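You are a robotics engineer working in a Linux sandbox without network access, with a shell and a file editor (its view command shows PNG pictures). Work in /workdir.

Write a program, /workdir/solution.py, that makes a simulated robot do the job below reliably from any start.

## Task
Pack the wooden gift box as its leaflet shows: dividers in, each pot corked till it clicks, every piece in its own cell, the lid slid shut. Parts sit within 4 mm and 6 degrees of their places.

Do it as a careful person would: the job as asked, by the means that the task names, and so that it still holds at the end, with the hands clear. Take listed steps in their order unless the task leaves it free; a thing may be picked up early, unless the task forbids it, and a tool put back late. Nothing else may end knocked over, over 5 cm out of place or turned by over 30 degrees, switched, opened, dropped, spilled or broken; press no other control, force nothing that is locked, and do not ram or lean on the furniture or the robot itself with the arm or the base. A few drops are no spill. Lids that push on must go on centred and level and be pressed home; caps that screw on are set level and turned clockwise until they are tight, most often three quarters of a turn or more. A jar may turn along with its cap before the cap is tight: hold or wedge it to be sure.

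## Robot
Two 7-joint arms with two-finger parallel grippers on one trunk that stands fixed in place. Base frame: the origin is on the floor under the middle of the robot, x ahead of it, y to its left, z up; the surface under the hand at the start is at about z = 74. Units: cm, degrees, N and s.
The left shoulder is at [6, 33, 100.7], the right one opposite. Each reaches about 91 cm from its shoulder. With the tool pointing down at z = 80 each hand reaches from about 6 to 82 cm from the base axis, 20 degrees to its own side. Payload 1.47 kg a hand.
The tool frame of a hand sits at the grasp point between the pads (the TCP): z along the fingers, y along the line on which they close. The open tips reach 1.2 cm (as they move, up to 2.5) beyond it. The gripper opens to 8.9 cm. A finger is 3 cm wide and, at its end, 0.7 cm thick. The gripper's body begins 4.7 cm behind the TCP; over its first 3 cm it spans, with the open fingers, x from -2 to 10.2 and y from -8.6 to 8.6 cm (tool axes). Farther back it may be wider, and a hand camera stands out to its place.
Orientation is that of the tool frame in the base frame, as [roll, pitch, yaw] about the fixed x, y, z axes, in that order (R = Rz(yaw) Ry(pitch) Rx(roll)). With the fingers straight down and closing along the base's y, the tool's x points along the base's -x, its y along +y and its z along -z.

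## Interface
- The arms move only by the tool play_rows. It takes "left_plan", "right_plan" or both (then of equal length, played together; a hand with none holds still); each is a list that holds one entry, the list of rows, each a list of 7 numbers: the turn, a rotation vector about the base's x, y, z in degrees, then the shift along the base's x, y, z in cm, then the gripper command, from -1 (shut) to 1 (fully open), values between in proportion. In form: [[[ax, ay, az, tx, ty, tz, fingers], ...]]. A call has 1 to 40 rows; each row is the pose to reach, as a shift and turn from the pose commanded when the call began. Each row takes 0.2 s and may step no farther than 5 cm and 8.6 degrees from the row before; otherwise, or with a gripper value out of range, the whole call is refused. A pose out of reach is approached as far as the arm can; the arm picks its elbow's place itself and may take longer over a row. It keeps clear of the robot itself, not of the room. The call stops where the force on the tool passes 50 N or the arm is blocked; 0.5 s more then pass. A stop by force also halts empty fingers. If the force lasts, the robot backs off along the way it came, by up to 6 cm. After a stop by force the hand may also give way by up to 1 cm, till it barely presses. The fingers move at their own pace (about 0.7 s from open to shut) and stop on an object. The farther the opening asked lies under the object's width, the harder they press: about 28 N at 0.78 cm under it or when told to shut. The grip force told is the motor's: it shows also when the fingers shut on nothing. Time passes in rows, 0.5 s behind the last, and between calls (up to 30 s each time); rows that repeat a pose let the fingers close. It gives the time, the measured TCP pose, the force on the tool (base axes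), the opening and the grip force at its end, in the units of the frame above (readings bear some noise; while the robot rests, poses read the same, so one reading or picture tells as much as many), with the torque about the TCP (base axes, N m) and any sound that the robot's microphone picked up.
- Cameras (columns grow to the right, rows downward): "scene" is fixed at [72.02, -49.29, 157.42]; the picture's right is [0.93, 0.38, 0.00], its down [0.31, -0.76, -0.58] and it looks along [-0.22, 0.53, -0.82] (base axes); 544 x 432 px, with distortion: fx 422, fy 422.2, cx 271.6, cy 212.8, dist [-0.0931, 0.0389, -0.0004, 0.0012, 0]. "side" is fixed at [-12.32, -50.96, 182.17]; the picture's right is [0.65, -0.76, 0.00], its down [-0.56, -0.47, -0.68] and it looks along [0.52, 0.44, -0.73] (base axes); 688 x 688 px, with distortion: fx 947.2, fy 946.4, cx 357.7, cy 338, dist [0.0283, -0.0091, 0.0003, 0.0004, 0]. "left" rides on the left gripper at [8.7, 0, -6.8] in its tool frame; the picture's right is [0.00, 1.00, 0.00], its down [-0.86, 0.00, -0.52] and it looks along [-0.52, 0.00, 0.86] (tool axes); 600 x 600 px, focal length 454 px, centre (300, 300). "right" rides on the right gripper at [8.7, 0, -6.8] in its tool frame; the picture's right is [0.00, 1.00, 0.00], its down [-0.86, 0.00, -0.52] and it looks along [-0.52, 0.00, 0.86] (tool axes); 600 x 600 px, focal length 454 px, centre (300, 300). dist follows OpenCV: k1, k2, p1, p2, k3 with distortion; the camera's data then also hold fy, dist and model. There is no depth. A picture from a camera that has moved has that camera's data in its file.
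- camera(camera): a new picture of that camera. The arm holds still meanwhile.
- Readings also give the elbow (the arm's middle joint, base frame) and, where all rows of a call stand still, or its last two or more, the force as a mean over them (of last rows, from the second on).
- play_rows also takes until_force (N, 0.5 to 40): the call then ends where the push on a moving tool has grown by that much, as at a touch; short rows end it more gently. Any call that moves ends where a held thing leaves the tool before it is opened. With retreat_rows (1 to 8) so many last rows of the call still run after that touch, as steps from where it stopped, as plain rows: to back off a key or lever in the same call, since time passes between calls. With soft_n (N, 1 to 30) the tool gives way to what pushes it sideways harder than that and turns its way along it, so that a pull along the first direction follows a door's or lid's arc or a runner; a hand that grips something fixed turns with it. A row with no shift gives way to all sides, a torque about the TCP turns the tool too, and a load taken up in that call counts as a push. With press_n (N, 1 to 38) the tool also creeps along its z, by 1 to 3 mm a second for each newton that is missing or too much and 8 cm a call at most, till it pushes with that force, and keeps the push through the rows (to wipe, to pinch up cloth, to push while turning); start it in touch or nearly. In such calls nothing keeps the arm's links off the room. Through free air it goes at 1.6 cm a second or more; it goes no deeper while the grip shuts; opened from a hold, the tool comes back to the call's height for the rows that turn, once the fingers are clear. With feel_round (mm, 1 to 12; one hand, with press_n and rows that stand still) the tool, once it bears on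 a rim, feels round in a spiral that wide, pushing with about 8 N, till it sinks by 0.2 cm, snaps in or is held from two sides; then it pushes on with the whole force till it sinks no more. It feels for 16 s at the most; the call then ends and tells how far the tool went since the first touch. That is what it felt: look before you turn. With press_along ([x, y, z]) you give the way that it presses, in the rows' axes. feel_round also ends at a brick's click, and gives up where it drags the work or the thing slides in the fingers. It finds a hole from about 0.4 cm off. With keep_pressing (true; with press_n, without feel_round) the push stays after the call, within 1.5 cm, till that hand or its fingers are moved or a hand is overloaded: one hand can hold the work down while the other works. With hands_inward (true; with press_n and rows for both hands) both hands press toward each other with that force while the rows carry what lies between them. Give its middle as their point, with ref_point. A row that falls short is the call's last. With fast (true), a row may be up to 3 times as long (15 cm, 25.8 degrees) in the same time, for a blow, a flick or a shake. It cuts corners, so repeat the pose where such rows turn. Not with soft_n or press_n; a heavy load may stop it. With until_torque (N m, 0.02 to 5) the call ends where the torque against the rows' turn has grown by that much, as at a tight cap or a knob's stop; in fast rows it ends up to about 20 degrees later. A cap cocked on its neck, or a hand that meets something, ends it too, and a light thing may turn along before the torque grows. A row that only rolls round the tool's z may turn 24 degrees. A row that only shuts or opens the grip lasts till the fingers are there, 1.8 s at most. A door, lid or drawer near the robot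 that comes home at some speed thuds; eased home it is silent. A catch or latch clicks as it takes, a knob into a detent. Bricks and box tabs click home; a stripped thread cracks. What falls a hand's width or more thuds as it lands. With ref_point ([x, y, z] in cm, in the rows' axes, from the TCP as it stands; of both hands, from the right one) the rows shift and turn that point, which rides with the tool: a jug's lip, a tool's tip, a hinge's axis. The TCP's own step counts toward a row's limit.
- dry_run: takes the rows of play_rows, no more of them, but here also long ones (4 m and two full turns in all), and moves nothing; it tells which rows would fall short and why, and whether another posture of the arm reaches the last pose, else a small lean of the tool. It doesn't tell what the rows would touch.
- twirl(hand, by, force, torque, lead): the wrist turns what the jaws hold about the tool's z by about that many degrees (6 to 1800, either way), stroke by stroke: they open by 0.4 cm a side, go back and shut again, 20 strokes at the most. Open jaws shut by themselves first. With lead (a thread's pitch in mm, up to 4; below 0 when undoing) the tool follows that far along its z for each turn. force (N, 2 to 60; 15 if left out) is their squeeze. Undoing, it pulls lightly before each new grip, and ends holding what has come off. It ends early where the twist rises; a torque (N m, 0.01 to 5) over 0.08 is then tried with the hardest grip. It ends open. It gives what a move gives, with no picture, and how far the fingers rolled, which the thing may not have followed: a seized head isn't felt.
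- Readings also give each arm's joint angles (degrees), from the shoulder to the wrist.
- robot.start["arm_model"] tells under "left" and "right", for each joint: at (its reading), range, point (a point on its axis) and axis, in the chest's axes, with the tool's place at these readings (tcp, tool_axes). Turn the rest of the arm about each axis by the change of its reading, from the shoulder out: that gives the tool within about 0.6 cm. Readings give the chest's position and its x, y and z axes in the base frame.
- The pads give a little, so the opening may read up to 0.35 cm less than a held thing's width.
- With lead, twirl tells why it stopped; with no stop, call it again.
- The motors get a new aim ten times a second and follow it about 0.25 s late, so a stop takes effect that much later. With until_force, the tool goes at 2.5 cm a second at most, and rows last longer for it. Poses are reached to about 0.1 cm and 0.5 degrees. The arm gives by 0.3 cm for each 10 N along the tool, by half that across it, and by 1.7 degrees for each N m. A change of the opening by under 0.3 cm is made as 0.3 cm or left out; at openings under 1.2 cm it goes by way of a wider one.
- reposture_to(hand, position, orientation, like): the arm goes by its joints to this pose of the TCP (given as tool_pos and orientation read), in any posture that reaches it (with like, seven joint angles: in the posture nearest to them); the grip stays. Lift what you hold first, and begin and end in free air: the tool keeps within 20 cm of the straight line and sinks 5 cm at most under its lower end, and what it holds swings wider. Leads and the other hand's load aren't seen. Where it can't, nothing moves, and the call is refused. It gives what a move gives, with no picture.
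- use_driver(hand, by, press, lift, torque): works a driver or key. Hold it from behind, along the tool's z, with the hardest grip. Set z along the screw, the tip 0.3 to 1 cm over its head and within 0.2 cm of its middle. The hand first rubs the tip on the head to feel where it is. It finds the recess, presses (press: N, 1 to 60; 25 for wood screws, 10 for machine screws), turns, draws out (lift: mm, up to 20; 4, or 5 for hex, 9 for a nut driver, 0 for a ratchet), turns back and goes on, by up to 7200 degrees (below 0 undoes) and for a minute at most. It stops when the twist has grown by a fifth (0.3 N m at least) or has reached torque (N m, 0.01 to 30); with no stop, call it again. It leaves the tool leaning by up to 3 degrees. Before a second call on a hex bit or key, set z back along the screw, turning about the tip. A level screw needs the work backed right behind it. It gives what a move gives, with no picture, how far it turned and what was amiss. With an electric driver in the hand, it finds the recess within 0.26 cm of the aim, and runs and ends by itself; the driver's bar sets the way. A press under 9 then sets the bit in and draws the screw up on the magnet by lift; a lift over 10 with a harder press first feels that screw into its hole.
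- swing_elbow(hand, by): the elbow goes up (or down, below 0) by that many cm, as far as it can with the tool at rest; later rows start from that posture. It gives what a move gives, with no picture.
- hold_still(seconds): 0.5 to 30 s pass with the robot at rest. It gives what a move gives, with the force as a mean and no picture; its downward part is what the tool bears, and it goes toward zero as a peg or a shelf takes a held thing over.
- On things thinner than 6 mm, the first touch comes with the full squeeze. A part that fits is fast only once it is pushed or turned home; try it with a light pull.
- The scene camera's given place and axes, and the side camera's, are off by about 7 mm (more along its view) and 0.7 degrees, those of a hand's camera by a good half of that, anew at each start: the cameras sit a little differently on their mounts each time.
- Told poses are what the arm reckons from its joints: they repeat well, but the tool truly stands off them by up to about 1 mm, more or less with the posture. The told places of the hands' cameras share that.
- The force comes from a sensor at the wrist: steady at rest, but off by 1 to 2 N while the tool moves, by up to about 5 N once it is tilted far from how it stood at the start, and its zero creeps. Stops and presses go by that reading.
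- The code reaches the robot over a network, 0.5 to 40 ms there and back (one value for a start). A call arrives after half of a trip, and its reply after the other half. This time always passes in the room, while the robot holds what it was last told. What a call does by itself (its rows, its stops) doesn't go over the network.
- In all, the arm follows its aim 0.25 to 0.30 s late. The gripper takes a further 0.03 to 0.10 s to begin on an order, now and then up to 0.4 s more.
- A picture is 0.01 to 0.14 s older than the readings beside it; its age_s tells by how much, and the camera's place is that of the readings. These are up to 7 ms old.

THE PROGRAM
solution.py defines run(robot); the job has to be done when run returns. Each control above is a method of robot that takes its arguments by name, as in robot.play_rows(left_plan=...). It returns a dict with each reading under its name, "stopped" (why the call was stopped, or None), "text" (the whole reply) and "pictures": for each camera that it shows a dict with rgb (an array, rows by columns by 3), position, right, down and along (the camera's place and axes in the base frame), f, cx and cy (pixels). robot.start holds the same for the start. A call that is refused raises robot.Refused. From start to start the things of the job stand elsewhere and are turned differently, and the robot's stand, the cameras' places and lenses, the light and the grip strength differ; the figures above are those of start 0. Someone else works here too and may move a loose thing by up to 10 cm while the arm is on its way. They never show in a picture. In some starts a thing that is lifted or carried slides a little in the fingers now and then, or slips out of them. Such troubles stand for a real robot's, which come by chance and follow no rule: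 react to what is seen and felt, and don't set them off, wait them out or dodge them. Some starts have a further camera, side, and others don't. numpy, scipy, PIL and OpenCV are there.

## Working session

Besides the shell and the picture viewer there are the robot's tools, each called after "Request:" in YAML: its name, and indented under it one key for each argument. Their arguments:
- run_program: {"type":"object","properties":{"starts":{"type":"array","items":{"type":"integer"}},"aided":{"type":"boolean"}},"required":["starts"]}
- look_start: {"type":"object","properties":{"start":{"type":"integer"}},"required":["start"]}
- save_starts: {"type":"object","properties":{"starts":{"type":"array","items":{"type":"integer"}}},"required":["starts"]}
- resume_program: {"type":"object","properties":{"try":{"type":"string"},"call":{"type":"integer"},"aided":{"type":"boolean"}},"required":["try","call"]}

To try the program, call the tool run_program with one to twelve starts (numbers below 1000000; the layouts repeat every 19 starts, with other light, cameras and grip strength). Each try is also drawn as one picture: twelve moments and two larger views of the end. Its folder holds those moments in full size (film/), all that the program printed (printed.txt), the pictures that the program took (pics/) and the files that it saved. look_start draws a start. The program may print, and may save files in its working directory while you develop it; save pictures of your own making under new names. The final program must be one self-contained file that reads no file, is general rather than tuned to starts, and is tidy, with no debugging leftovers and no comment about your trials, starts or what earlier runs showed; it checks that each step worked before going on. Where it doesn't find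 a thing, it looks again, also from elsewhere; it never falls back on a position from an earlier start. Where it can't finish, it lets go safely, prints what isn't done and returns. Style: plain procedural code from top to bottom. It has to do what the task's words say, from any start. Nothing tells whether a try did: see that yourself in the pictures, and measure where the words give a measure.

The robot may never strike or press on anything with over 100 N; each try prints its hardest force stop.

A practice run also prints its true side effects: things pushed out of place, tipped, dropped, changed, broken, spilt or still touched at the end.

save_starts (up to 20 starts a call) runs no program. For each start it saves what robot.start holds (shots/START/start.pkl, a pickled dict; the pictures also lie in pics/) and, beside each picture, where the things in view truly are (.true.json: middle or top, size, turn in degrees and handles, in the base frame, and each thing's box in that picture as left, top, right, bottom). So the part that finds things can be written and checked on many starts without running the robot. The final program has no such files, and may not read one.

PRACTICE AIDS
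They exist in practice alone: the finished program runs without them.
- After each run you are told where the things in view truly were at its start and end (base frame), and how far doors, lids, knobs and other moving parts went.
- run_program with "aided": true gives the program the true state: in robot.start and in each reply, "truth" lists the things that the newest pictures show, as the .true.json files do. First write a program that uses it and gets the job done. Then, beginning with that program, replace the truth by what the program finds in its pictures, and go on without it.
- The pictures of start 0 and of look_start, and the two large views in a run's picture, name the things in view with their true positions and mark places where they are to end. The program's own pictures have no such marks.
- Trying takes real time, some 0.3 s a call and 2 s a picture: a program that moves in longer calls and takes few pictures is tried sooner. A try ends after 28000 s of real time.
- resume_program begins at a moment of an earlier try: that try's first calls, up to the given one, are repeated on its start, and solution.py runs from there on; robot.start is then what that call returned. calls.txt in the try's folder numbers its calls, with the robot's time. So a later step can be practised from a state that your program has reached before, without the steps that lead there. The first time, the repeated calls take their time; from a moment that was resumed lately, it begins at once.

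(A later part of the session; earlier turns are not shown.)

```bash
cd /workdir && cat src/c_see.py
```

```text
# ---------------------------------------------------------------- pictures

def ramp(value, width):
    return np.clip(value / width + 0.5, 0, 1)


def likeness(colour, sample, at_outline=False):
    """How much samples of a view's tint have this colour, from 0 to 1."""
    red, blue, light = sample[..., 0], sample[..., 1], sample[..., 2]
    if colour == 'table':
        return ramp(0.13 - abs(red), 0.06) * ramp(0.17 - abs(blue + 0.1), 0.06) * ramp(light + 0.8 - 2 * blue, 0.2)
    if colour == 'matches':
        return ramp(red - 0.15, 0.1)
    if colour == 'plug':
        return likeness('cork', sample, at_outline) * ramp(light + 0.55, 0.7)
    hue, half, *least = COLOURS[colour]
    saturation, off = np.hypot(red, blue), abs(wrap(np.degrees(np.arctan2(blue, red)) - hue))
    like = ramp(half + at_outline * 25 * (0.8 - saturation).clip(0, 0.3) - off, 10)
    like *= ramp(saturation - least[at_outline], 0.14)
    if colour == 'cream':
        return like * ramp(0.62 - saturation, 0.1) * ramp(light + 0.1, 0.3)
    return like * ramp(0.66 - saturation, 0.08) if colour == 'ply' else like


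def log_colour(rgb):
    return np.log(cv2.GaussianBlur(rgb.astype(np.float32), (0, 0), 0.9) + 6)


def table_colour(pictures):
    """The lit table is the bluer half of all that is neither dark nor strongly coloured."""
    pixels = np.vstack([log_colour(picture['rgb'])[:380:4, ::4].reshape(-1, 3) for picture in pictures])
    blueness = pixels[:, 2] - pixels[:, 0]
    pixels = pixels[(pixels[:, 1] > np.percentile(pixels[:, 1], 60) - 0.3) & (blueness > 0.05)]
    blueness = pixels[:, 2] - pixels[:, 0]
    return np.median(pixels[blueness >= np.median(blueness)], axis=0)


def make_view(picture, tool, width, lens):
    """A picture with its tint against the table and the camera's true pose."""
    camera = np.eye(4)
    camera[:3] = np.c_[picture['right'], picture['down'], picture['along'], picture['position']]
    log = log_colour(picture['rgb']) - lens['table']
    tint = np.dstack([log[..., 0] - log[..., 1], log[..., 2] - log[..., 1], log[..., 1], np.ones_like(log[..., 1])])
    return {'rgb': cv2.GaussianBlur(picture['rgb'].astype(np.float32), (0, 0), 0.7), 'tint': tint,
            'camera': camera @ lens['mount'], 'focal': picture['f'], 'tool': tool, 'width': width,
            'centre': np.array([picture['cx'], picture['cy']]) - 0.5}


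def project(view, points):
    local = (points - view['camera'][:3, 3]) @ view['camera'][:3, :3]
    return local[..., :2] / np.maximum(local[..., 2:], 0.5) * view['focal'] + view['centre']


def sample(image, uv):
    flat = uv.reshape(-1, uv.shape[-2], 2).astype(np.float32)
    return cv2.remap(image, flat, None, cv2.INTER_LINEAR).reshape(*uv.shape[:-1], -1)


def blank(view, points, margin=4):
    """Mark as unseen what lies behind the convex body round these points."""
    hull = cv2.convexHull(project(view, points).round().astype(np.int32))
    cv2.fillConvexPoly(view['tint'], hull, (0, 0, 0, 0))
    cv2.polylines(view['tint'], [hull], True, (0, 0, 0, 0), 2 * margin)


def blank_shape(view, shape, pose, margin=5):
    for points, _ in shape['parts']:
        blank(view, apply(pose, points), margin)


def blank_front(view, points, place):
    """Mark as unseen what lies behind that part of a convex body which is on the camera's side of the place."""
    ahead = (points - place)[:, :2] @ (view['camera'][:3, 3] - place)[:2]
    front, back = points[ahead > 0], points[ahead <= 0]
    if len(front) and points[:, 2].max() > place[2] - 0.5:
        share = ahead[ahead > 0, None] / (ahead[ahead > 0, None] - ahead[ahead <= 0])
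        cuts = front[:, None] + share[..., None] * (back - front[:, None])
        blank(view, np.vstack([front, cuts.reshape(-1, 3)]), 2)


def blank_fingers(view, margin):
    reach, half = tip(view['width']), view['width'] / 2
    for side in (1, -1):
        for xs, ys, zs in (((-1.5, 1.5), (0, 0.65), (0, -3.8)), ((-1.3, 1.3), (0, 1.25), (-1.5, -5.2)),
                           ((-1.6, 1.6), (0.3, 1.9), (-3.2, -5.2)), ((-1.6, 1.6), (0.3, 4.0), (-4.4, -7))):
            blank(view, apply(view['tool'], block(xs, side * (half + np.array(ys)), reach + np.array(zs))), margin)


def silhouette(view, shape, pose):
    """For each part: points on its outline (in the shape's axes), their outward normals in the picture, its colour."""
    found, covers, side = [], [], (view['camera'] - pose)[:3, 3] @ pose[:3, 2]
    for points, colour in sorted(shape['parts'], key=lambda part: -side * part[0][:, 2].max()):
        uv = project(view, apply(pose, points))
        corner = cv2.convexHull(uv.astype(np.float32), returnPoints=False)[:, 0]
        sides = uv[np.roll(corner, -1)] - uv[corner]
        lengths = np.linalg.norm(sides, axis=1) + 1e-9
        normals = sides[:, ::-1] * [1, -1] / lengths[:, None]
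        count = int(np.clip(lengths.sum() / 5, 12, 120))
        along = (np.arange(count) + 0.5) / count * lengths.sum()
        k = np.searchsorted(np.cumsum(lengths), along)
        rest = ((np.cumsum(lengths)[k] - along) / lengths[k])[:, None]
        spots = points[corner[k]] * rest + points[np.roll(corner, -1)[k]] * (1 - rest)
        free = np.ones(count, bool)
        for cover_normals, cover_offsets in covers:
            free &= (project(view, apply(pose, spots)) @ cover_normals.T - cover_offsets).max(axis=1) > 2
        covers.append((normals, (uv[corner] * normals).sum(axis=1)))
        if free.any():
            found.append((spots[free], normals[k][free], colour))
    return found


def edge_points(view, shape, pose):
    """Points with normals on the silhouette and on those further edges that hide what lies behind them."""
    found = [(spots, normals) for spots, normals, _ in silhouette(view, shape, pose)]
    eye = apply(inverse(pose), view['camera'][:3, 3])
    for start, end, open_side in shape['edges']:
        if (eye - start) @ open_side < 0.25 * (eye[2] - start[2]) or not any(open_side):
            ends = project(view, apply(pose, [start, end]))
            length = np.linalg.norm(ends[1] - ends[0]) + 1e-9
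            spots = np.linspace(start, end, int(np.clip(length / 6, 4, 24)))
            found.append((spots, np.tile((ends[1] - ends[0])[::-1] * [1, -1] / length, (len(spots), 1))))
    return np.vstack([f[0] for f in found]), np.vstack([f[1] for f in found])


def agreement(views, shape, pose, steps, gap):
    """For each step from the pose: how far the parts' colours end on their outlines, from 0 to 1."""
    turns = Rotation.from_rotvec(steps[:, :3], degrees=True).as_matrix() @ pose[:3, :3]
    total, seen, count = np.zeros(len(steps)), np.zeros(len(steps)), 1e-9
    for view in views:
        for spots, normals, colour in silhouette(view, shape, pose):
            depth = (apply(pose, spots) - view['camera'][:3, 3]) @ view['camera'][:3, 2]
            reach = np.maximum(2.0, gap * view['focal'] / np.maximum(depth, 5))[:, None]
            uv = project(view, spots @ turns.transpose(0, 2, 1) + (pose[:3, 3] + steps[:, 3:])[:, None])
            inner, outer = sample(view['tint'], uv - reach * normals), sample(view['tint'], uv + reach * normals)
            shown = (inner[..., 3] > 0.99) & (outer[..., 3] > 0.99)
            total += ((likeness(colour, inner, True) - likeness(colour, outer, True)) * shown).sum(axis=1)
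            seen += shown.sum(axis=1)
            count += len(spots) / len(views)
    return total / np.maximum(seen + 0.03 * count, 0.3 * count)


def search(views, shape, pose, freedom):
    """The pose, within one unit of each row of freedom, whose outline agrees best with the views; near is better."""
    for span, gap in ((1, 0.3), (0.3, 0.1)):
        amounts = lattice(*[np.linspace(-span, span, 9)] * len(freedom))
        steps = amounts @ freedom
        score = agreement(views, shape, pose, steps, gap) - 0.06 * np.linalg.norm(amounts, axis=1)
        best = score > score.max() - 0.01
        middle = np.linalg.norm(steps - steps[best].mean(axis=0), axis=1)
        pose = nudged(pose, steps[np.where(best, middle, np.inf).argmin()])
    return pose


def edge_hits(view, shape, pose, reach):
    """Edge points of the shape, their normals, and where along these the picture changes most; also how many show."""
    spots, normals = edge_points(view, shape, pose)
    uv, offsets = project(view, apply(pose, spots)), np.arange(-reach - 1, reach + 1.01, 0.25)
    line = uv[:, None] + offsets[:, None] * normals[:, None]
    profile = sum(sample(view['rgb'], line + k * normals[:, None, ::-1] * [1, -1]) for k in (-2, -1, 0, 1, 2)) / 5
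    change = np.linalg.norm(profile[:, 8:] - profile[:, :-8], axis=2)
    offsets, peak = offsets[4:-4], change.argmax(axis=1)
    weight = (change - 0.8 * change.max(axis=1, keepdims=True)).clip(0) * (abs(offsets - offsets[peak, None]) < 2)
    hits = uv + ((weight @ offsets) / (weight.sum(axis=1) + 1e-9))[:, None] * normals
    shown = sample(view['tint'], line)[..., 3].min(axis=1) > 0.99
    clear = shown & (peak > 0) & (peak < len(offsets) - 1) & (change.max(axis=1) > 7)
    return spots[clear], normals[clear], hits[clear], shown.sum()


def misses(view, pose, found):
    spots, normals, hits, _ = found
    return ((project(view, apply(pose, spots)) - hits) * normals).sum(axis=1)


def refine(views, shape, pose, freedom):
    """Draw the shape's edges onto those in the views. Returns the pose and the share of edge points met."""
    amounts = np.zeros(len(freedom))
    for reach in (4, 2.5, 2):
        found = [edge_hits(view, shape, nudged(pose, amounts @ freedom), reach) for view in views]

        def errors(trial):
            moved = nudged(pose, trial @ freedom)
            return np.concatenate([misses(view, moved, f) for view, f in zip(views, found)] + [trial * 0.5])
        result = least_squares(errors, amounts, loss='cauchy', f_scale=0.6, xtol=1e-4, ftol=1e-4)
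        amounts = result.x
    met = (abs(result.fun[:-len(freedom)]) < 1).sum() / (sum(f[3] for f in found) + 5)
    return nudged(pose, amounts @ freedom), met


def on_table(span, turn=0.0):
    """The freedom to slide on the table by span and to turn there by turn."""
    rows = [[0, 0, 0, span, 0, 0], [0, 0, 0, 0, span, 0]] + [[0, 0, turn, 0, 0, 0]] * bool(turn)
    return np.array(rows, float)


def fit(views, shape, pose, freedom):
    """The best pose near the given one, with a score from 0 to 1 for its colours and its edges."""
    found = [refine(views, shape, start, freedom) for start in (pose, search(views, shape, pose, freedom))]
    return max(((pose, (agreement(views, shape, pose, np.zeros((1, 6)), 0.18)[0] + met) / 2) for pose, met in found),
               key=lambda entry: entry[1])


def calibrate(views, box):
    """Fit the mount of one hand's camera and the box's pose together. Returns both and the share of edges met."""
    shape, slide = SHAPES['box'], on_table(1, 1)
    values = np.zeros(9)
    for span, reach in ((1.6, 2), (0.5, 2), (0, 4), (0, 2.5), (0, 2)):
        found = []
        for view in views:
            view = {**view, 'camera': view['camera'] @ nudged(np.eye(4), values[:6])}
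            pose = nudged(box, values[6:] @ slide)
            if span:
                pose = search([view], shape, pose, np.eye(6)[3:] * span)
                pose, _ = refine([view], shape, pose, np.diag([1, 1, 1, 0.5, 0.5, 0.5]))
            found.append(edge_hits(view, shape, pose, reach))

        def errors(trial):
            mount, pose = nudged(np.eye(4), trial[:6]), nudged(box, trial[6:] @ slide)
            return np.concatenate([misses({**view, 'camera': view['camera'] @ mount}, pose, f)
                                   for view, f in zip(views, found)] + [trial * 0.5])
        result = least_squares(errors, values, loss='cauchy', f_scale=2 if span else 0.6, ftol=1e-5)
        values = result.x
    met = (abs(result.fun[:-9]) < 1).sum() / (sum(f[3] for f in found) + 50)
    return nudged(np.eye(4), values[:6]), nudged(box, values[6:] @ slide), met


# ---------------------------------------------------------------- finding things on the table

CELL = 0.4
# What marks a large thing from above: a colour, its height, and the width of the band in which it shows.
PLAN_LOOK = {'box': ('wood', 4.7, 2.5), 'lid': ('cream', 0.33, 0.8), 'rack': ('ply', 2.1, 0.8),
             'long flat': ('ply', 0.3, 1.3), 'short flat': ('ply', 0.3, 1.3)}
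GRID = np.stack(np.meshgrid(np.arange(16, 96, CELL), np.arange(-64, 64, CELL), indexing='ij'), axis=-1)


def disc(cells):
    return (np.hypot(*np.mgrid[-cells:cells + 1, -cells:cells + 1]) <= cells + 0.3).astype(np.uint8)


def from_above(views, colour, height):
    """On the grid at this height over the table: the sum of the views' likeness to the colour, and their number."""
    points = np.dstack([GRID, np.full(GRID.shape[:2], TABLE + height)])
    total, count = np.zeros((2, *GRID.shape[:2]), np.float32)
    for view in views:
        tint = sample(view['tint'], project(view, points))
        total += likeness(colour, tint) * (tint[..., 3] > 0.99)
        count += tint[..., 3] > 0.99
    return total, count


def stencil(shape, colour, yaw, band):
    """A filter that answers to the parts of this colour: a band inside their footprint less a band outside."""
    size = int((max(np.hypot(p[:, 0], p[:, 1]).max() for p, _ in shape['parts']) + 2 * band) / CELL) + 1
    inside = np.zeros((2 * size + 1, 2 * size + 1), np.uint8)
    for points in (p for p, part_colour in shape['parts'] if part_colour == colour):
        corners = (apply(frame(yaw=yaw), points)[:, 1::-1] / CELL + size) * 16
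        cv2.fillConvexPoly(inside, cv2.convexHull(corners.round().astype(np.int32)), 1, shift=4)
    inner = (inside > 0) & (ndimage.distance_transform_edt(inside) * CELL <= band)
    outer = (inside == 0) & (ndimage.distance_transform_edt(1 - inside) * CELL <= band + CELL)
    return (inner / inner.sum() - outer / outer.sum()).astype(np.float32)


def candidates(views, name, count, lift=0.0):
    """Rough poses, so far over the table, of the places that look most like this shape from above, with their merit."""
    shape = SHAPES[name]
    colour, height, band = PLAN_LOOK.get(name, (shape['parts'][0][1], 1.2, 1.5))
    total, seen = from_above(views, colour, height + lift)
    like = total / np.maximum(seen, 1)
    yaws = [0] if name in ROUND else np.arange(0, 360 if name == 'rack' else 180, 6)
    answers = np.array([cv2.filter2D(like, -1, stencil(shape, colour, yaw, band), borderType=cv2.BORDER_CONSTANT)
                        for yaw in yaws])
    best = answers.max(axis=0)
    peaks = np.argwhere((best == ndimage.maximum_filter(best, 9)) & (best > 0.12))
    peaks = sorted(map(tuple, peaks), key=lambda at: -best[at])[:count]
    return [(frame((*GRID[at], TABLE + lift), yaws[answers[:, at[0], at[1]].argmax()]), best[at]) for at in peaks]


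def best_views(views, shape, pose, count=4):
    """The views that show most of the shape, from close by and from above."""
    points = apply(pose, np.vstack([p[::max(1, len(p) // 12)] for p, _ in shape['parts']]))

    def worth(view):
        shown = (sample(view['tint'], project(view, points))[:, 3] > 0.99).mean()
        away = view['camera'][:3, 3] - pose[:3, 3]
        return shown ** 2 * away[2] ** 2 / np.linalg.norm(away) ** 2.5
    return sorted(views, key=worth)[-count:]


def judge(views, shape, pose, freedom):
    """Fit in all views, then score each on its own, as they differ a little; the worst is left out."""
    pose, _ = fit(views, shape, pose, freedom)
    scores = sorted(fit([view], shape, pose, on_table(0.3))[1] for view in views)
    return pose, np.mean(scores[len(scores) > 2:])


def find(views, name, count=3, known=()):
    """The fits of the upright shape at its candidate places and known ones, as (pose, score), the best first."""
    shape, found = SHAPES[name], []
    flipped = {'box': [frame(yaw=180)], 'rack': [frame(yaw=180)], 'lid': [frame((-1.66, 0, 0), 180)]}.get(name, [])
    for rough in [pose for pose, _ in candidates(views, name, count)] + list(known):
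        near = best_views(views, shape, rough)
        for flip in [frame(), *flipped]:
            found.append(judge(near, shape, rough @ flip, on_table(1.2, 0 if name in ROUND else 6)))
    return sorted(found, key=lambda f: -f[1])


def blobs(views, colour, count):
    """The places, up to the height of the box, where the views agree on a small ball of this colour."""
    levels, ball = np.arange(0.8, 10, 1.2), disc(3).astype(np.float32)
    layers = [from_above(views, colour, height) for height in levels]
    like = np.array([cv2.filter2D(total / (seen + 0.5), -1, ball / ball.sum()) for total, seen in layers])
    like -= 0.7 * np.array([cv2.blur(layer, (23, 23)) for layer in like])
    peaks = np.argwhere((like == ndimage.maximum_filter(like, (15, 11, 11))) & (like > 0.1))
    peaks = sorted(map(tuple, peaks), key=lambda at: -like[at])[:count]
    return [np.array([*GRID[at[1:]], TABLE + levels[at[0]]]) for at in peaks]


def middle_of(shape):
    """The middle of the shape's parts of the main colour."""
    return np.mean(bounds({'parts': [part for part in shape['parts'] if part[1] == shape['parts'][0][1]]}), axis=0)


def axis_turns():
    """Turns that point a round thing's axis in all directions, the level ones more finely."""
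    return [frame(yaw=yaw, pitch=pitch) for pitch, count in ((0, 1), (30, 8), (60, 12), (94, 18), (120, 12), (150, 8), (180, 1))
            for yaw in np.linspace(0, 360, count, endpoint=False)]


def fit_tumbled(views, shape, point, turns):
    """The best pose of a shape that lies near the point, turned about like one of the turns, and its score."""
    middle = middle_of(shape)
    shape = {'parts': [(points - middle, colour) for points, colour in shape['parts']],
             'edges': [(start - middle, end - middle, open_side) for start, end, open_side in shape['edges']]}
    across, found = np.linspace(-1.6, 1.6, 7), []

    def polished(pose):
        pose, met = refine(views, shape, pose, np.diag([5, 5, 5, 0.5, 0.5, 0.5]))
        score = (agreement(views, shape, pose, np.zeros((1, 6)), 0.15)[0] + met) / 2
        return pose, score + min(0, heights(shape, pose)[0] + 0.2) / 2
    for pose in (shifted(turn, point) for turn in turns):
        steps = lattice([0], [0], [0], across, across, [-heights(shape, pose)[0], -1, 0, 1, 2])
        steps = steps[steps[:, 5] >= steps[0, 5]]
        pose = nudged(pose, steps[agreement(views, shape, pose, steps, 0.4).argmax()])
        found.append(polished(search(views, shape, pose, np.eye(6)[3:] * 0.5)))
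    for pose, _ in sorted(found, key=lambda entry: -entry[1])[:6]:
        turning = np.c_[pose[:3, :3].T, np.zeros((3, 3))] * 10
        found += [polished(pose), polished(search(views, shape, search(views, shape, pose, turning), np.eye(6)[3:] * 0.5))]
    pose, score = max(found, key=lambda entry: entry[1])
    return pose @ frame(-middle), score


def settled(shape, pose):
    """The measured pose of a round thing, on the table and on one of its ends if it nearly is."""
    slope, middle = tilt(pose), middle_of(shape)
    if min(slope, 180 - slope) < 12:
        slope = 180 * round(slope / 180)
    pose = frame(apply(pose, middle), heading(pose[:3, 2]), slope) @ frame(-middle)
    gap = heights(shape, pose)[0]
    return shifted(pose, -gap * UP) if gap < 0.4 else pose


def raised_candidates(views, name, count):
    """The best rough poses of a flat thing at any height up to the top of the box, apart from each other."""
    found = [entry for lift in np.arange(0, 8, 1.25) for entry in candidates(views, name, count, lift)]
    poses = [pose for pose, _ in sorted(found, key=lambda entry: -entry[1])]
    return [pose for k, pose in enumerate(poses) if all(distance(pose, better) > 5 for better in poses[:k])][:count]


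def levelled(pose):
    """The measured pose of a flat thing; level if it nearly is, and then on the table if it nearly is."""
    if tilt(pose) > 3:
        return pose
    return frame((*pose[:2, 3], TABLE if pose[2, 3] < TABLE + 0.3 else pose[2, 3]), heading(pose[:3, 0]))


def notch_contrast(views, kind, upright):
    """How much the places of the notches differ from the wood beside them, if the divider has this upright pose."""
    def contrast(view, along):
        spots = [project(view, apply(upright, NOTCHES[kind] + (along + aside, 0, 0))) for aside in (0, -0.6, 0.6)]
        notch, before, after = (sample(view['tint'], uv) for uv in spots)
        shown = np.minimum(before[:, 3], after[:, 3]) > 0.99
        return (shown * np.linalg.norm(notch - (before + after) / 2, axis=1)).mean()
    return sum(max(contrast(view, along) for along in np.linspace(-0.3, 0.3, 7)) for view in views)
```

```bash
cd /workdir && cat src/d_arm.py src/e_world.py
```

```text
# ---------------------------------------------------------------- the arms

STATE = {}
OPEN = 8.9
HIGH = TABLE + 17


class Trouble(Exception):
    """A step did not go as planned, and the table has to be looked at anew."""


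def call(control, **arguments):
    """Use one of the robot's moving controls, and note its readings and any sound."""
    reply = getattr(STATE['robot'], control)(**arguments)
    STATE['reply'] = reply
    STATE['heard'] += str(reply.get('heard') or '')
    return reply


def tool_pose(hand):
    roll, pitch, yaw = STATE['reply'][hand + '_orientation']
    return frame(STATE['reply'][hand + '_tool_pos'], yaw, pitch, roll)


def width_of(hand):
    return STATE['reply'][hand + '_grip_width']


def other(hand):
    return 'right' if hand == 'left' else 'left'


def free_hands():
    return [hand for hand in SIDE if hand not in STATE['held']]


def pointing_down(position, yaw, lean=0.0):
    """A tool pose. At yaw 0 the camera is on the robot's side; a positive lean lowers the camera's side."""
    return frame(position, yaw, 180 - lean)


def raised(pose, height):
    return shifted(pose, max(0.0, height - pose[2, 3]) * UP)


def from_shoulder(hand, point):
    return np.array([point[0] - 6, point[1] - 33 * SIDE[hand]])


def wrist_roll(hand, pose):
    """The tool's yaw against the line from the shoulder, 0 to 360. The last joint cannot pass through 0."""
    return (heading(pose[:3, 1]) - 90 - heading(from_shoulder(hand, pose[:3, 3]))) % 360


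def slack(hand, pose):
    """How much farther the arm could stretch at this pose; below 0 it is out of reach."""
    wrist = pose[:3, 3] - 24.7 * pose[:3, 2] - (6, 33 * SIDE[hand], 100.7)
    along = wrist @ pose[:3, 2]
    stretch = np.hypot(np.sqrt(wrist @ wrist - along ** 2) - 7.6, along)
    return min(62.6 - stretch, stretch - 20, 162 - abs(wrist_roll(hand, pose) - 180))


def reaches(hand, pose, spare=0.0):
    return slack(hand, pose) >= spare and slack(hand, raised(pose, HIGH)) >= spare


def upright_posture(hand, pose):
    """Joint angles with the arm in a vertical plane and the elbow on top."""
    wrist = pose[:3, 3] - 24.7 * pose[:3, 2]
    out, rise = np.linalg.norm(from_shoulder(hand, wrist)) - 7.6, wrist[2] - 100.7
    upper, lower, span = 29.77, 35.12, min(np.hypot(out, rise), 64.0)
    lift = np.degrees(np.arctan2(out, rise) - np.arccos((upper ** 2 + span ** 2 - lower ** 2) / (2 * upper * span)))
    bend = 180 - np.degrees(np.arccos((upper ** 2 + lower ** 2 - span ** 2) / (2 * upper * lower)))
    shoulder, elbow = lift - 10.2, bend + 22.9
    angles = (-SIDE[hand] * heading(from_shoulder(hand, wrist)), shoulder, 0, elbow, 0, 180 - shoulder - elbow,
              SIDE[hand] * (wrist_roll(hand, pose) - 180))
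    return [float(angle) for angle in angles]


def line(hand, start, end, stride=4.0):
    """Poses along the straight way from start to end, turning the way round that the last joint allows."""
    swing = heading(end[:3, 1]) - heading(start[:3, 1])
    bearing = heading(from_shoulder(hand, end[:3, 3])) - heading(from_shoulder(hand, start[:3, 3]))
    swing += 360 * round((wrist_roll(hand, end) - wrist_roll(hand, start) + bearing - swing) / 360)
    swing = np.array([0, 0, swing, 0, 0, 0])
    rest = step_between(start, nudged(end, -swing))
    turn = abs(swing[2]) + np.linalg.norm(rest[:3])
    count = int(max(np.linalg.norm(rest[3:]) / stride, turn / min(7.0, 6 * stride))) + 1
    return [nudged(nudged(start, rest * k / count), swing * k / count) for k in range(1, count + 1)]


def check_load(hand):
    load = STATE['held'].get(hand)
    if load and width_of(hand) < load['width'] - min(0.4, load['width'] / 2):
        del STATE['held'][hand]
        STATE['last'][load['name']] = tool_pose(hand)[:3, 3]
        raise Trouble(f"the {load['name']} slipped out of the fingers")


def play(hand, poses, **options):
    """Move through the poses. Returns whether the move was stopped."""
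    base, fingers = tool_pose(hand), 2 * STATE['opening'][hand] / OPEN - 1
    for first in range(0, len(poses), 24):
        batch = poses[first:first + 24]
        rows = [[*map(float, step_between(base, pose)), float(fingers)] for pose in batch]
        stopped = call('play_rows', **{hand + '_plan': [rows]}, **options)['stopped']
        check_load(hand)
        if stopped:
            return True
        base = batch[-1]
    return False


def is_at(hand, target, shift, turn):
    error = step_between(tool_pose(hand), target)
    return np.linalg.norm(error[3:]) < shift and np.linalg.norm(error[:3]) < turn


def go(hand, target, stride=0.5):
    """Move to a near target, ready to stop at a touch, and make up for what the move fell short."""
    for _ in range(3):
        if is_at(hand, target, 0.12, 0.6):
            return
        if play(hand, line(hand, tool_pose(hand), target, stride) + [target], until_force=12):
            raise Trouble(f'the {hand} hand was stopped on its way')
    if not is_at(hand, target, 0.4, 2):
        raise Trouble(f'the {hand} hand fell short of its goal')


def feel(hand, target, force=6.0, stride=0.35):
    """Move towards the target until something is touched. Returns how much of the way is left."""
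    start = tool_pose(hand)
    play(hand, line(hand, start, target, stride), until_force=force)
    return (target - tool_pose(hand))[:3, 3] @ (target - start)[:3, 3] / distance(start, target)


def set_fingers(hand, width):
    if width != STATE['opening'][hand]:
        STATE['opening'][hand] = width
        play(hand, [tool_pose(hand)])


def rise(hand, height=HIGH, stride=4.0):
    for _ in range(3):
        pose = tool_pose(hand)
        if pose[2, 3] > height - 0.3 or not play(hand, line(hand, pose, raised(pose, height), stride)):
            return


def swing_to(hand, target):
    """Take the hand to a pose high over the table."""
    rise(hand, HIGH + 6 * (hand in STATE['held']))
    orientation = Rotation.from_matrix(target[:3, :3]).as_euler('xyz', degrees=True)
    call('reposture_to', hand=hand, position=target[:3, 3].tolist(), orientation=orientation.tolist(),
         like=upright_posture(hand, target))


def park(hand):
    rest = pointing_down((30, 50 * SIDE[hand], TABLE + 30), 75 * SIDE[hand])
    if distance(tool_pose(hand), rest) > 2:
        swing_to(hand, rest)


# ---------------------------------------------------------------- looking at the table

def snap(hand):
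    return STATE['robot'].camera(camera=hand)['pictures'][hand], tool_pose(hand), width_of(hand)


def view_of(hand, shot, margin=4):
    """The view in a shot, with the fingers and what they hold blanked out."""
    view, load = make_view(*shot, STATE['lens'][hand]), STATE['held'].get(hand)
    blank_fingers(view, margin)
    if load and load['name'] == 'lid':
        pose = view['tool'] @ inverse(load['grip'])
        for xs, ys in (((-8.4, -7.5), (-5.5, 5.5)), ((5.9, 8.4), (-5.5, 5.5)),
                       ((-8.4, 8.4), (4.5, 5.5)), ((-8.4, 8.4), (-5.5, -4.5))):
            blank(view, apply(pose, block(xs, ys, (-0.6, 0.35))), 3)
        blank(view, apply(pose, SHAPES['lid']['parts'][1][0]))
    elif load:
        blank_shape(view, SHAPES[load['shape']], view['tool'] @ inverse(load['grip']), 10)
    return view


def look(hand):
    return view_of(hand, snap(hand))


def tour(hand, poses):
    """A shot from each of these high poses."""
    park(other(hand))
    shots = []
    for pose in poses:
        swing_to(hand, pose)
        if hand in free_hands():
            STATE['opening'][hand] = OPEN
        play(hand, [tool_pose(hand)])
        shots.append(snap(hand))
    return shots


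def overview_poses(hand, shift):
    """Poses at which the camera looks straight down on this hand's half of the table."""
    places = np.array([(41, 32), (61, 31), (61, 7), (41, 8)]) + shift
    return [pointing_down((x, y * SIDE[hand], TABLE + 33), 180, -31) for x, y in places]


def poses_round(hand, point, height=21):
    """Poses that show a point from four sides, as near to it as the arm reaches."""
    away = from_shoulder(hand, point)
    place = point[:2] - away / np.linalg.norm(away) * max(2, np.linalg.norm(away) - 63)
    return [pointing_down((*place, TABLE + height), heading(away) + roll) for roll in (30, 110, 190, 280)]


def views_from(hand, poses):
    return [view_of(hand, shot) for shot in tour(hand, poses)]


def overview(shift=(0, 0)):
    return [view for hand in SIDE for view in views_from(hand, overview_poses(hand, shift))]


def calibrate_cameras():
    """Find the box, and from four sides of it the true mounts of both cameras. Returns all views taken."""
    for shift in ((0, 0), (3, -4), (-5, 5)):
        shots = {}
        for hand in SIDE:
            shots[hand] = tour(hand, overview_poses(hand, shift))
            STATE['lens'][hand] = {'mount': np.eye(4), 'table': table_colour([shot[0] for shot in shots[hand]])}
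        found = find([view_of(hand, shot, 25) for hand in SIDE for shot in shots[hand]], 'box')
        shares = []
        for hand in ('right', 'left') if found else ():
            box = found[0][0]
            shots[hand] += tour(hand, poses_round(hand, box[:3, 3]))
            views = [view_of(hand, shot, 25) for shot in shots[hand]]
            views = best_views(views[:4], SHAPES['box'], box, 2) + views[4:]
            mount, box, met = max((calibrate(views, box @ frame(yaw=flip)) for flip in (0, 180)), key=lambda c: c[2])
            STATE['lens'][hand]['mount'] = mount
            shares.append(met)
        if shares and min(shares) > 0.5:
            STATE['calibrated'] = True
            return [view_of(hand, shot) for hand in SIDE for shot in shots[hand]]
    raise Trouble('the box was not seen well enough to set up the cameras')


def put(name, shape, pose):
    STATE['things'][name] = {'shape': shape, 'pose': pose}


def known(name):
    if name not in STATE['things']:
        raise Trouble(f'the {name} was not found')
    return STATE['things'][name]


def pose_of(name):
    return known(name)['pose']


def shape_of(name):
    return SHAPES[known(name)['shape']]


def kind_of(name):
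    return known(name)['shape'].split()[-1]


def stands_round(name):
    """Whether the thing is round and stands on one of its ends, so that its turn does not matter."""
    return STATE['things'][name]['shape'] in ROUND and abs(pose_of(name)[2, 2]) > 0.999


def doubt(name, why):
    """Forget the place of a thing, so that it is looked for closely. Returns the trouble to raise."""
    if name != 'box':
        STATE['last'][name] = STATE['things'].pop(name)['pose'][:3, 3]
    return Trouble(why)


def solids(name):
    """The convex bodies of a thing; those of the box are its floor, its walls and what is packed in it."""
    bodies = BOX_WALLS + STATE['contents'] if name == 'box' else [points for points, _ in shape_of(name)['parts']]
    return [apply(pose_of(name), points) for points in bodies]


def within(name, point):
    low, high = bounds(shape_of(name))
    return (abs(apply(inverse(pose_of(name)), point) - (low + high) / 2) < (high - low) / 2 + 0.01).all()


def wanted():
    """The names and shapes of all that should lie about: what is neither packed nor held nor set in a pot."""
    shapes = {'box': 'box', 'stand': 'rack', **{name: name.split()[-2] for name in DIVIDERS}, 'lid': 'lid',
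              **{name: name.replace(' pot', ' corked') if name in STATE['corked'] else name for name in CELLS},
              **{f'cork {k + 1}': 'cork' for k in range(len(POTS))}}
    gone = [*STATE['packed'], *STATE['corked'].values(), *(load['name'] for load in STATE['held'].values())]
    return {name: shape for name, shape in shapes.items() if name not in gone}


def missing():
    return [name for name in wanted() if name not in STATE['things']]


def copies(views):
    return [{**view, 'tint': view['tint'].copy()} for view in views]


def note_best(name, found):
    """Note the first of these fits that is good and does not lie within another thing."""
    for pose, score in found:
        if score > 0.45 and not any(within(thing, pose[:3, 3] + 0.2 * UP) for thing in STATE['things']):
            return put(name, wanted()[name], pose)


def note_large_things(views, former):
    """Note the box, the lid, and the rack, which is fixed and at first holds the dividers."""
    if 'box' in missing():
        note_best('box', find(views, 'box', 3, [former['box']['pose']] if 'box' in former else []))
    if missing() == ['lid'] and all(name in STATE['packed'] for name in CELLS):
        pose, score = lid_in_grooves(views)
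        if score > 0.4:
            put('lid', 'lid', pose)
    for view in views if 'box' in STATE['things'] else ():
        blank_shape(view, SHAPES['box'], pose_of('box'), 3)
    if 'stand' in missing():
        note_best('stand', find(views, 'rack', 8))
        for name, y in zip(DIVIDERS, (3.6, 0, -3.6)) if 'stand' in STATE['things'] else ():
            put('stand', 'stand', pose_of('stand'))
            put(name, wanted()[name], pose_of('stand') @ frame((0, y, 0.4)))
    if 'lid' in missing():
        note_best('lid', find(views, 'lid'))


def lid_in_grooves(views):
    """The best fit of the lid anywhere along the grooves."""
    box, shape = pose_of('box'), SHAPES['lid']
    near, along = best_views(views, shape, box), np.r_[0, 0, 0, box[:3, 0]][None]
    return max((fit(near, shape, box @ frame((x, 0, BOX_SILL)), along) for x in np.arange(0.5, LID_OUT, 1.5)),
               key=lambda found: found[1])


def note_round_things(views, former):
    """Note the round things: at first wherever they stand, later only those that are still where they were."""
    fits = {}
    for name in [name for name in missing() if wanted()[name] in ROUND]:
        shape = wanted()[name]
        if not former:
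            fits[shape] = fits.get(shape) or find(views, shape, 12 if shape == 'cork' else 3)
            note_best(name, fits[shape])
        elif name in former:
            near = best_views(views, SHAPES[shape], former[name]['pose'])
            note_best(name, [judge(near, SHAPES[shape], former[name]['pose'], on_table(0.5))])
            STATE['last'][name] = former[name]['pose'][:3, 3]


def past_others(views, point, own=None):
    """The views with all that stands in front of the point blanked out, but for the thing that is looked at."""
    views = copies(views)
    for view, name in itertools.product(views, STATE['things']):
        for points in solids(name) if name != own else ():
            blank_front(view, points, point)
    return views


def nearest_hand(point):
    return min(free_hands() or SIDE, key=lambda hand: np.linalg.norm(from_shoulder(hand, point)))


def look_closely(point):
    """Views of a place from four sides."""
    hand = nearest_hand(point)
    return past_others(views_from(hand, poses_round(hand, point, HIGH - TABLE)), point)


def without_known(views, *shown):
    """The views with all known things blanked out, but for the named ones."""
    views = copies(views)
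    for view, name in itertools.product(views, STATE['things']):
        if name not in shown:
            blank_shape(view, shape_of(name), pose_of(name))
    return views


def note_tumbled(name, point):
    """Look closely for a round thing that lies anyhow near the point. Returns whether it is there."""
    shape = SHAPES[wanted()[name]]
    pose, score = fit_tumbled(look_closely(point), shape, point, axis_turns())
    others = [points.mean(axis=0) for thing in STATE['things'] for points in solids(thing)]
    if score > 0.48 and all(np.linalg.norm(apply(pose, middle_of(shape)) - place) > 1.2 for place in others):
        put(name, wanted()[name], settled(shape, pose))
    return name in STATE['things']


def note_in_box(name):
    """Look for a round thing in the box. A glossy pot mirrors the wood there, so in a cell its edges have to do."""
    shape, box = SHAPES[wanted()[name]], pose_of('box')
    views = views_from(nearest_hand(box[:3, 3]), poses_round(nearest_hand(box[:3, 3]), box[:3, 3]))
    cells = [box @ frame((*CELLS[piece], BOX_FLOOR)) for piece in CELLS if piece not in STATE['packed']]
    fits = [fit(past_others(views, cell[:3, 3] + 3 * UP), shape, cell, on_table(0.4)) for cell in cells]
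    pose, score = max(fits, key=lambda found: found[1], default=(None, 0))
    points = blobs(without_known(views, 'box'), shape['parts'][0][1], 12)
    points = [point for point in points if distance(frame(point), box) < 13 and not any(
        np.linalg.norm(apply(box, (*CELLS[piece], 0))[:2] - point[:2]) < 1.5 and point[2] < TABLE + 6
        for piece in CELLS if piece in STATE['packed'])]
    if any(note_tumbled(name, point) for point in points[:2]):
        return True
    if score > 0.27:
        put(name, wanted()[name], pose)
    return name in STATE['things']


def seek_round(views, name):
    """Try the places where the colour of a round thing shows, and the box; first those near where it was lost."""
    colour, lost_at = SHAPES[wanted()[name]]['parts'][0][1], STATE['last'].get(name)
    open_pots = [thing for thing in STATE['things'] if colour == 'cork' and kind_of(thing) == 'pot']
    places = [(point, False) for point in blobs(without_known(views, *open_pots), colour, 4)]
    places += [(pose_of('box')[:3, 3], True)] if 'box' in STATE['things'] else []
    if lost_at is not None:
        places.sort(key=lambda place: np.linalg.norm((place[0] - lost_at)[:2]))
    for point, boxed in places:
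        if note_in_box(name) if boxed else note_tumbled(name, point):
            return


def note_divider(views, name, pose):
    """Note a divider that was measured as a flat plate: by its notches which way it is up, and whether it stands."""
    kind = wanted()[name]
    ways = [pose @ frame((0, 0, 0.15)) @ turn @ frame((0, 0, -0.15)) for turn in (frame(), frame(roll=180))]
    pose = max(ways, key=lambda way: notch_contrast(views, kind, way @ LAID))
    if abs(pose[2, 2]) < 0.6:
        put(name, kind, levelled(pose @ LAID))
    else:
        put(name, kind + ' flat', levelled(pose if pose[2, 2] > 0 else pose @ frame((0, 0, 0.3), pitch=180)))


def seek_flat(views, name):
    """Look closely for a divider or the lid, which may lie on other things or lean on them."""
    shape = 'lid' if name == 'lid' else wanted()[name] + ' flat'
    shown = [thing for thing in STATE['things'] if thing in ('box', 'stand')]
    if name == 'lid':
        slopes = lattice((0, 180), (0, -17, 17, -34, 34), (0, -22, 22, -44, 44))
    else:
        slopes = lattice([0], (0, -12, 12, -25, 25, -40, 40), range(0, 180, 20))
    places = [pose[:3, 3] for pose in raised_candidates(without_known(views, *shown), shape, 3)]
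    places += [pose_of(thing)[:3, 3] + 3 * UP for thing in shown]
    for point in sorted(places, key=lambda place: np.linalg.norm((place - STATE['last'].get(name, place))[:2])):
        near = look_closely(point)
        fits = [fit_tumbled(near, SHAPES[shape], apply(rough, middle_of(SHAPES[shape])),
                            [frame(yaw=heading(rough[:3, 0])) @ frame((0, 0, 0), *slope) for slope in slopes])
                for rough in raised_candidates(without_known(near, *shown), shape, 2)]
        pose, score = max(fits, key=lambda found: found[1], default=(None, 0))
        if score > 0.48 and distance(pose, frame(point)) < 12:
            return put(name, shape, levelled(pose)) if name == 'lid' else note_divider(near, name, pose)


def note_clutter(views):
    """A height map of all else: what is not bare table counts as 5 cm high, and what stands at its back slopes up.

    Patches that lie wholly beside known things are their shadows.
    """
    bare, seen = from_above(views, 'table', 0)
    apart = cv2.dilate(footprints(STATE['things']), disc(9)) == 0
    clutter = (bare <= 0.3 * seen) & ((seen > 0) | apart)
    clutter = cv2.morphologyEx(clutter.astype(np.uint8), cv2.MORPH_OPEN, disc(1))
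    clutter = ndimage.binary_propagation((clutter > 0) & apart, mask=clutter > 0).astype(np.uint8)
    behind = clutter[::-1].cumsum(axis=0)[::-1] / np.arange(len(clutter), 0, -1)[:, None]
    back = ((behind > 0.9) & (clutter > 0) & (seen > 0)).astype(np.uint8)
    back = cv2.morphologyEx(back, cv2.MORPH_OPEN, np.ones((3, 20), np.uint8))
    slope = cv2.dilate(np.minimum(1.4 * CELL * back.cumsum(axis=0), 27), np.ones((1, 5), np.uint8))
    STATE['clutter'] = np.maximum(5.0 * clutter, slope).astype(np.float32)


def survey():
    """Note where everything is; where something is missing, look from close by and from other places as well."""
    views, former = overview() if STATE['calibrated'] else calibrate_cameras(), STATE['things']
    STATE['things'] = {name: former[name] for name in ('stand', *DIVIDERS) if name in former}
    for shift in ((4, -8), (-7, 8), None):
        rest = copies(views)
        note_large_things(rest, former)
        note_round_things(rest, former)
        for name in missing() if former or shift is None else ():
            if wanted()[name] in ROUND:
                seek_round(views, name)
            elif name not in ('box', 'stand'):
                seek_flat(views, name)
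        if not missing() or shift is None:
            break
        views += overview(shift)
    note_clutter(without_known(views))


# ---------------------------------------------------------------- free room

# Pairs of a margin to the sides, in cells of the grid, and one to the top.
MARGINS = ((0, 0.1), (1, 0.25), (2, 0.5), (3, 0.9), (5, 1.4))


def footprint(points):
    """The height of the convex body round these points, on the grid."""
    layer = np.zeros(GRID.shape[:2], np.float32)
    corners = ((points[:, :2] - GRID[0, 0])[:, ::-1] / CELL * 16).round().astype(np.int32)
    return cv2.fillConvexPoly(layer, cv2.convexHull(corners), float(points[:, 2].max() - TABLE), shift=4)


def footprints(names):
    """A height map of these things."""
    layers = [footprint(points) for name in names for points in solids(name)]
    return np.max([np.zeros(GRID.shape[:2], np.float32), *layers], axis=0)


def obstacles(*without):
    """Height maps of all but the named things, grown sideways and upwards by each of the margins."""
    tops = np.maximum(STATE['clutter'], footprints(name for name in STATE['things'] if name not in without))
    grown = [cv2.dilate(tops, disc(cells)) for cells, _ in MARGINS]
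    return np.array([layer + over * (layer > 0) for layer, (_, over) in zip(grown, MARGINS)])


def overlap(maps, points):
    """For each margin, how far each point lies under the map."""
    i, j = np.clip(((points[:, :2] - GRID[0, 0]) / CELL).round().astype(int), 0, np.array(GRID.shape[:2]) - 1).T
    return maps[:, i, j] - (points[:, 2] - TABLE)


def room(maps, points):
    """How clear the points are: above 0 they touch nothing, and each further 1 is a wider margin kept."""
    hit = (overlap(maps, points) > 0).mean(axis=1)
    return (hit == 0).sum() - hit.mean()


def hand_points(opening):
    """Points on the lower and outer sides of the gripper and its camera, in the tool's axes."""
    rungs = ((0, 0), (0.7, 0), (1.4, 0.75), (1.9, 3.2), (3.0, 4.6), (4.2, 6.0))
    fingers = [(x, side * (opening / 2 + out), tip(opening) - back)
               for x in (-1.5, 0, 1.5) for side in (1, -1) for out, back in rungs]
    return np.vstack([fingers, lattice(np.linspace(-2, 10.2, 10), np.linspace(-5, 5, 9), [-4.7]),
                      lattice(np.linspace(-4, 11.5, 7), np.linspace(-5.5, 5.5, 5), [-7.7, -11, -14]),
                      lattice((-4.5, 0, 4.5), (-4.5, 0, 4.5), (-17, -20, -23, -26))])


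def body_points(shape):
    low, high = bounds(shape)
    return lattice(*(np.linspace(low[k], high[k], int((high[k] - low[k]) / 1.2) + 2) for k in (0, 1)),
                   (low[2], high[2]))


def free_places(shape, pose, blocked, margin):
    """Poses on the table at which the shape is clear of the blocked cells by the margin, nearest to the pose first."""
    corners, turn, places = body_points(SHAPES[shape]), heading(pose[:3, 0]), []
    size = int((np.hypot(corners[:, 0], corners[:, 1]).max() + margin) / CELL) + 2
    for yaw in [turn] if shape in ROUND else range(0, 360, 15):
        shadow = np.zeros((2 * size + 1, 2 * size + 1), np.uint8)
        outline = (apply(frame(yaw=yaw), corners)[:, 1::-1] / CELL + size).round().astype(np.int32)
        cv2.fillConvexPoly(shadow, cv2.convexHull(outline), 1)
        shadow = cv2.dilate(shadow, disc(round(margin / CELL))).astype(np.float32)
        for x, y in GRID[::4, ::4][cv2.filter2D(blocked.astype(np.float32), -1, shadow)[::4, ::4] < 0.5]:
            places.append((np.hypot(x - pose[0, 3], y - pose[1, 3]) + abs(wrap(yaw - turn)) / 12, x, y, yaw))
    return (frame((x, y, TABLE), yaw) for _, x, y, yaw in sorted(places))
```

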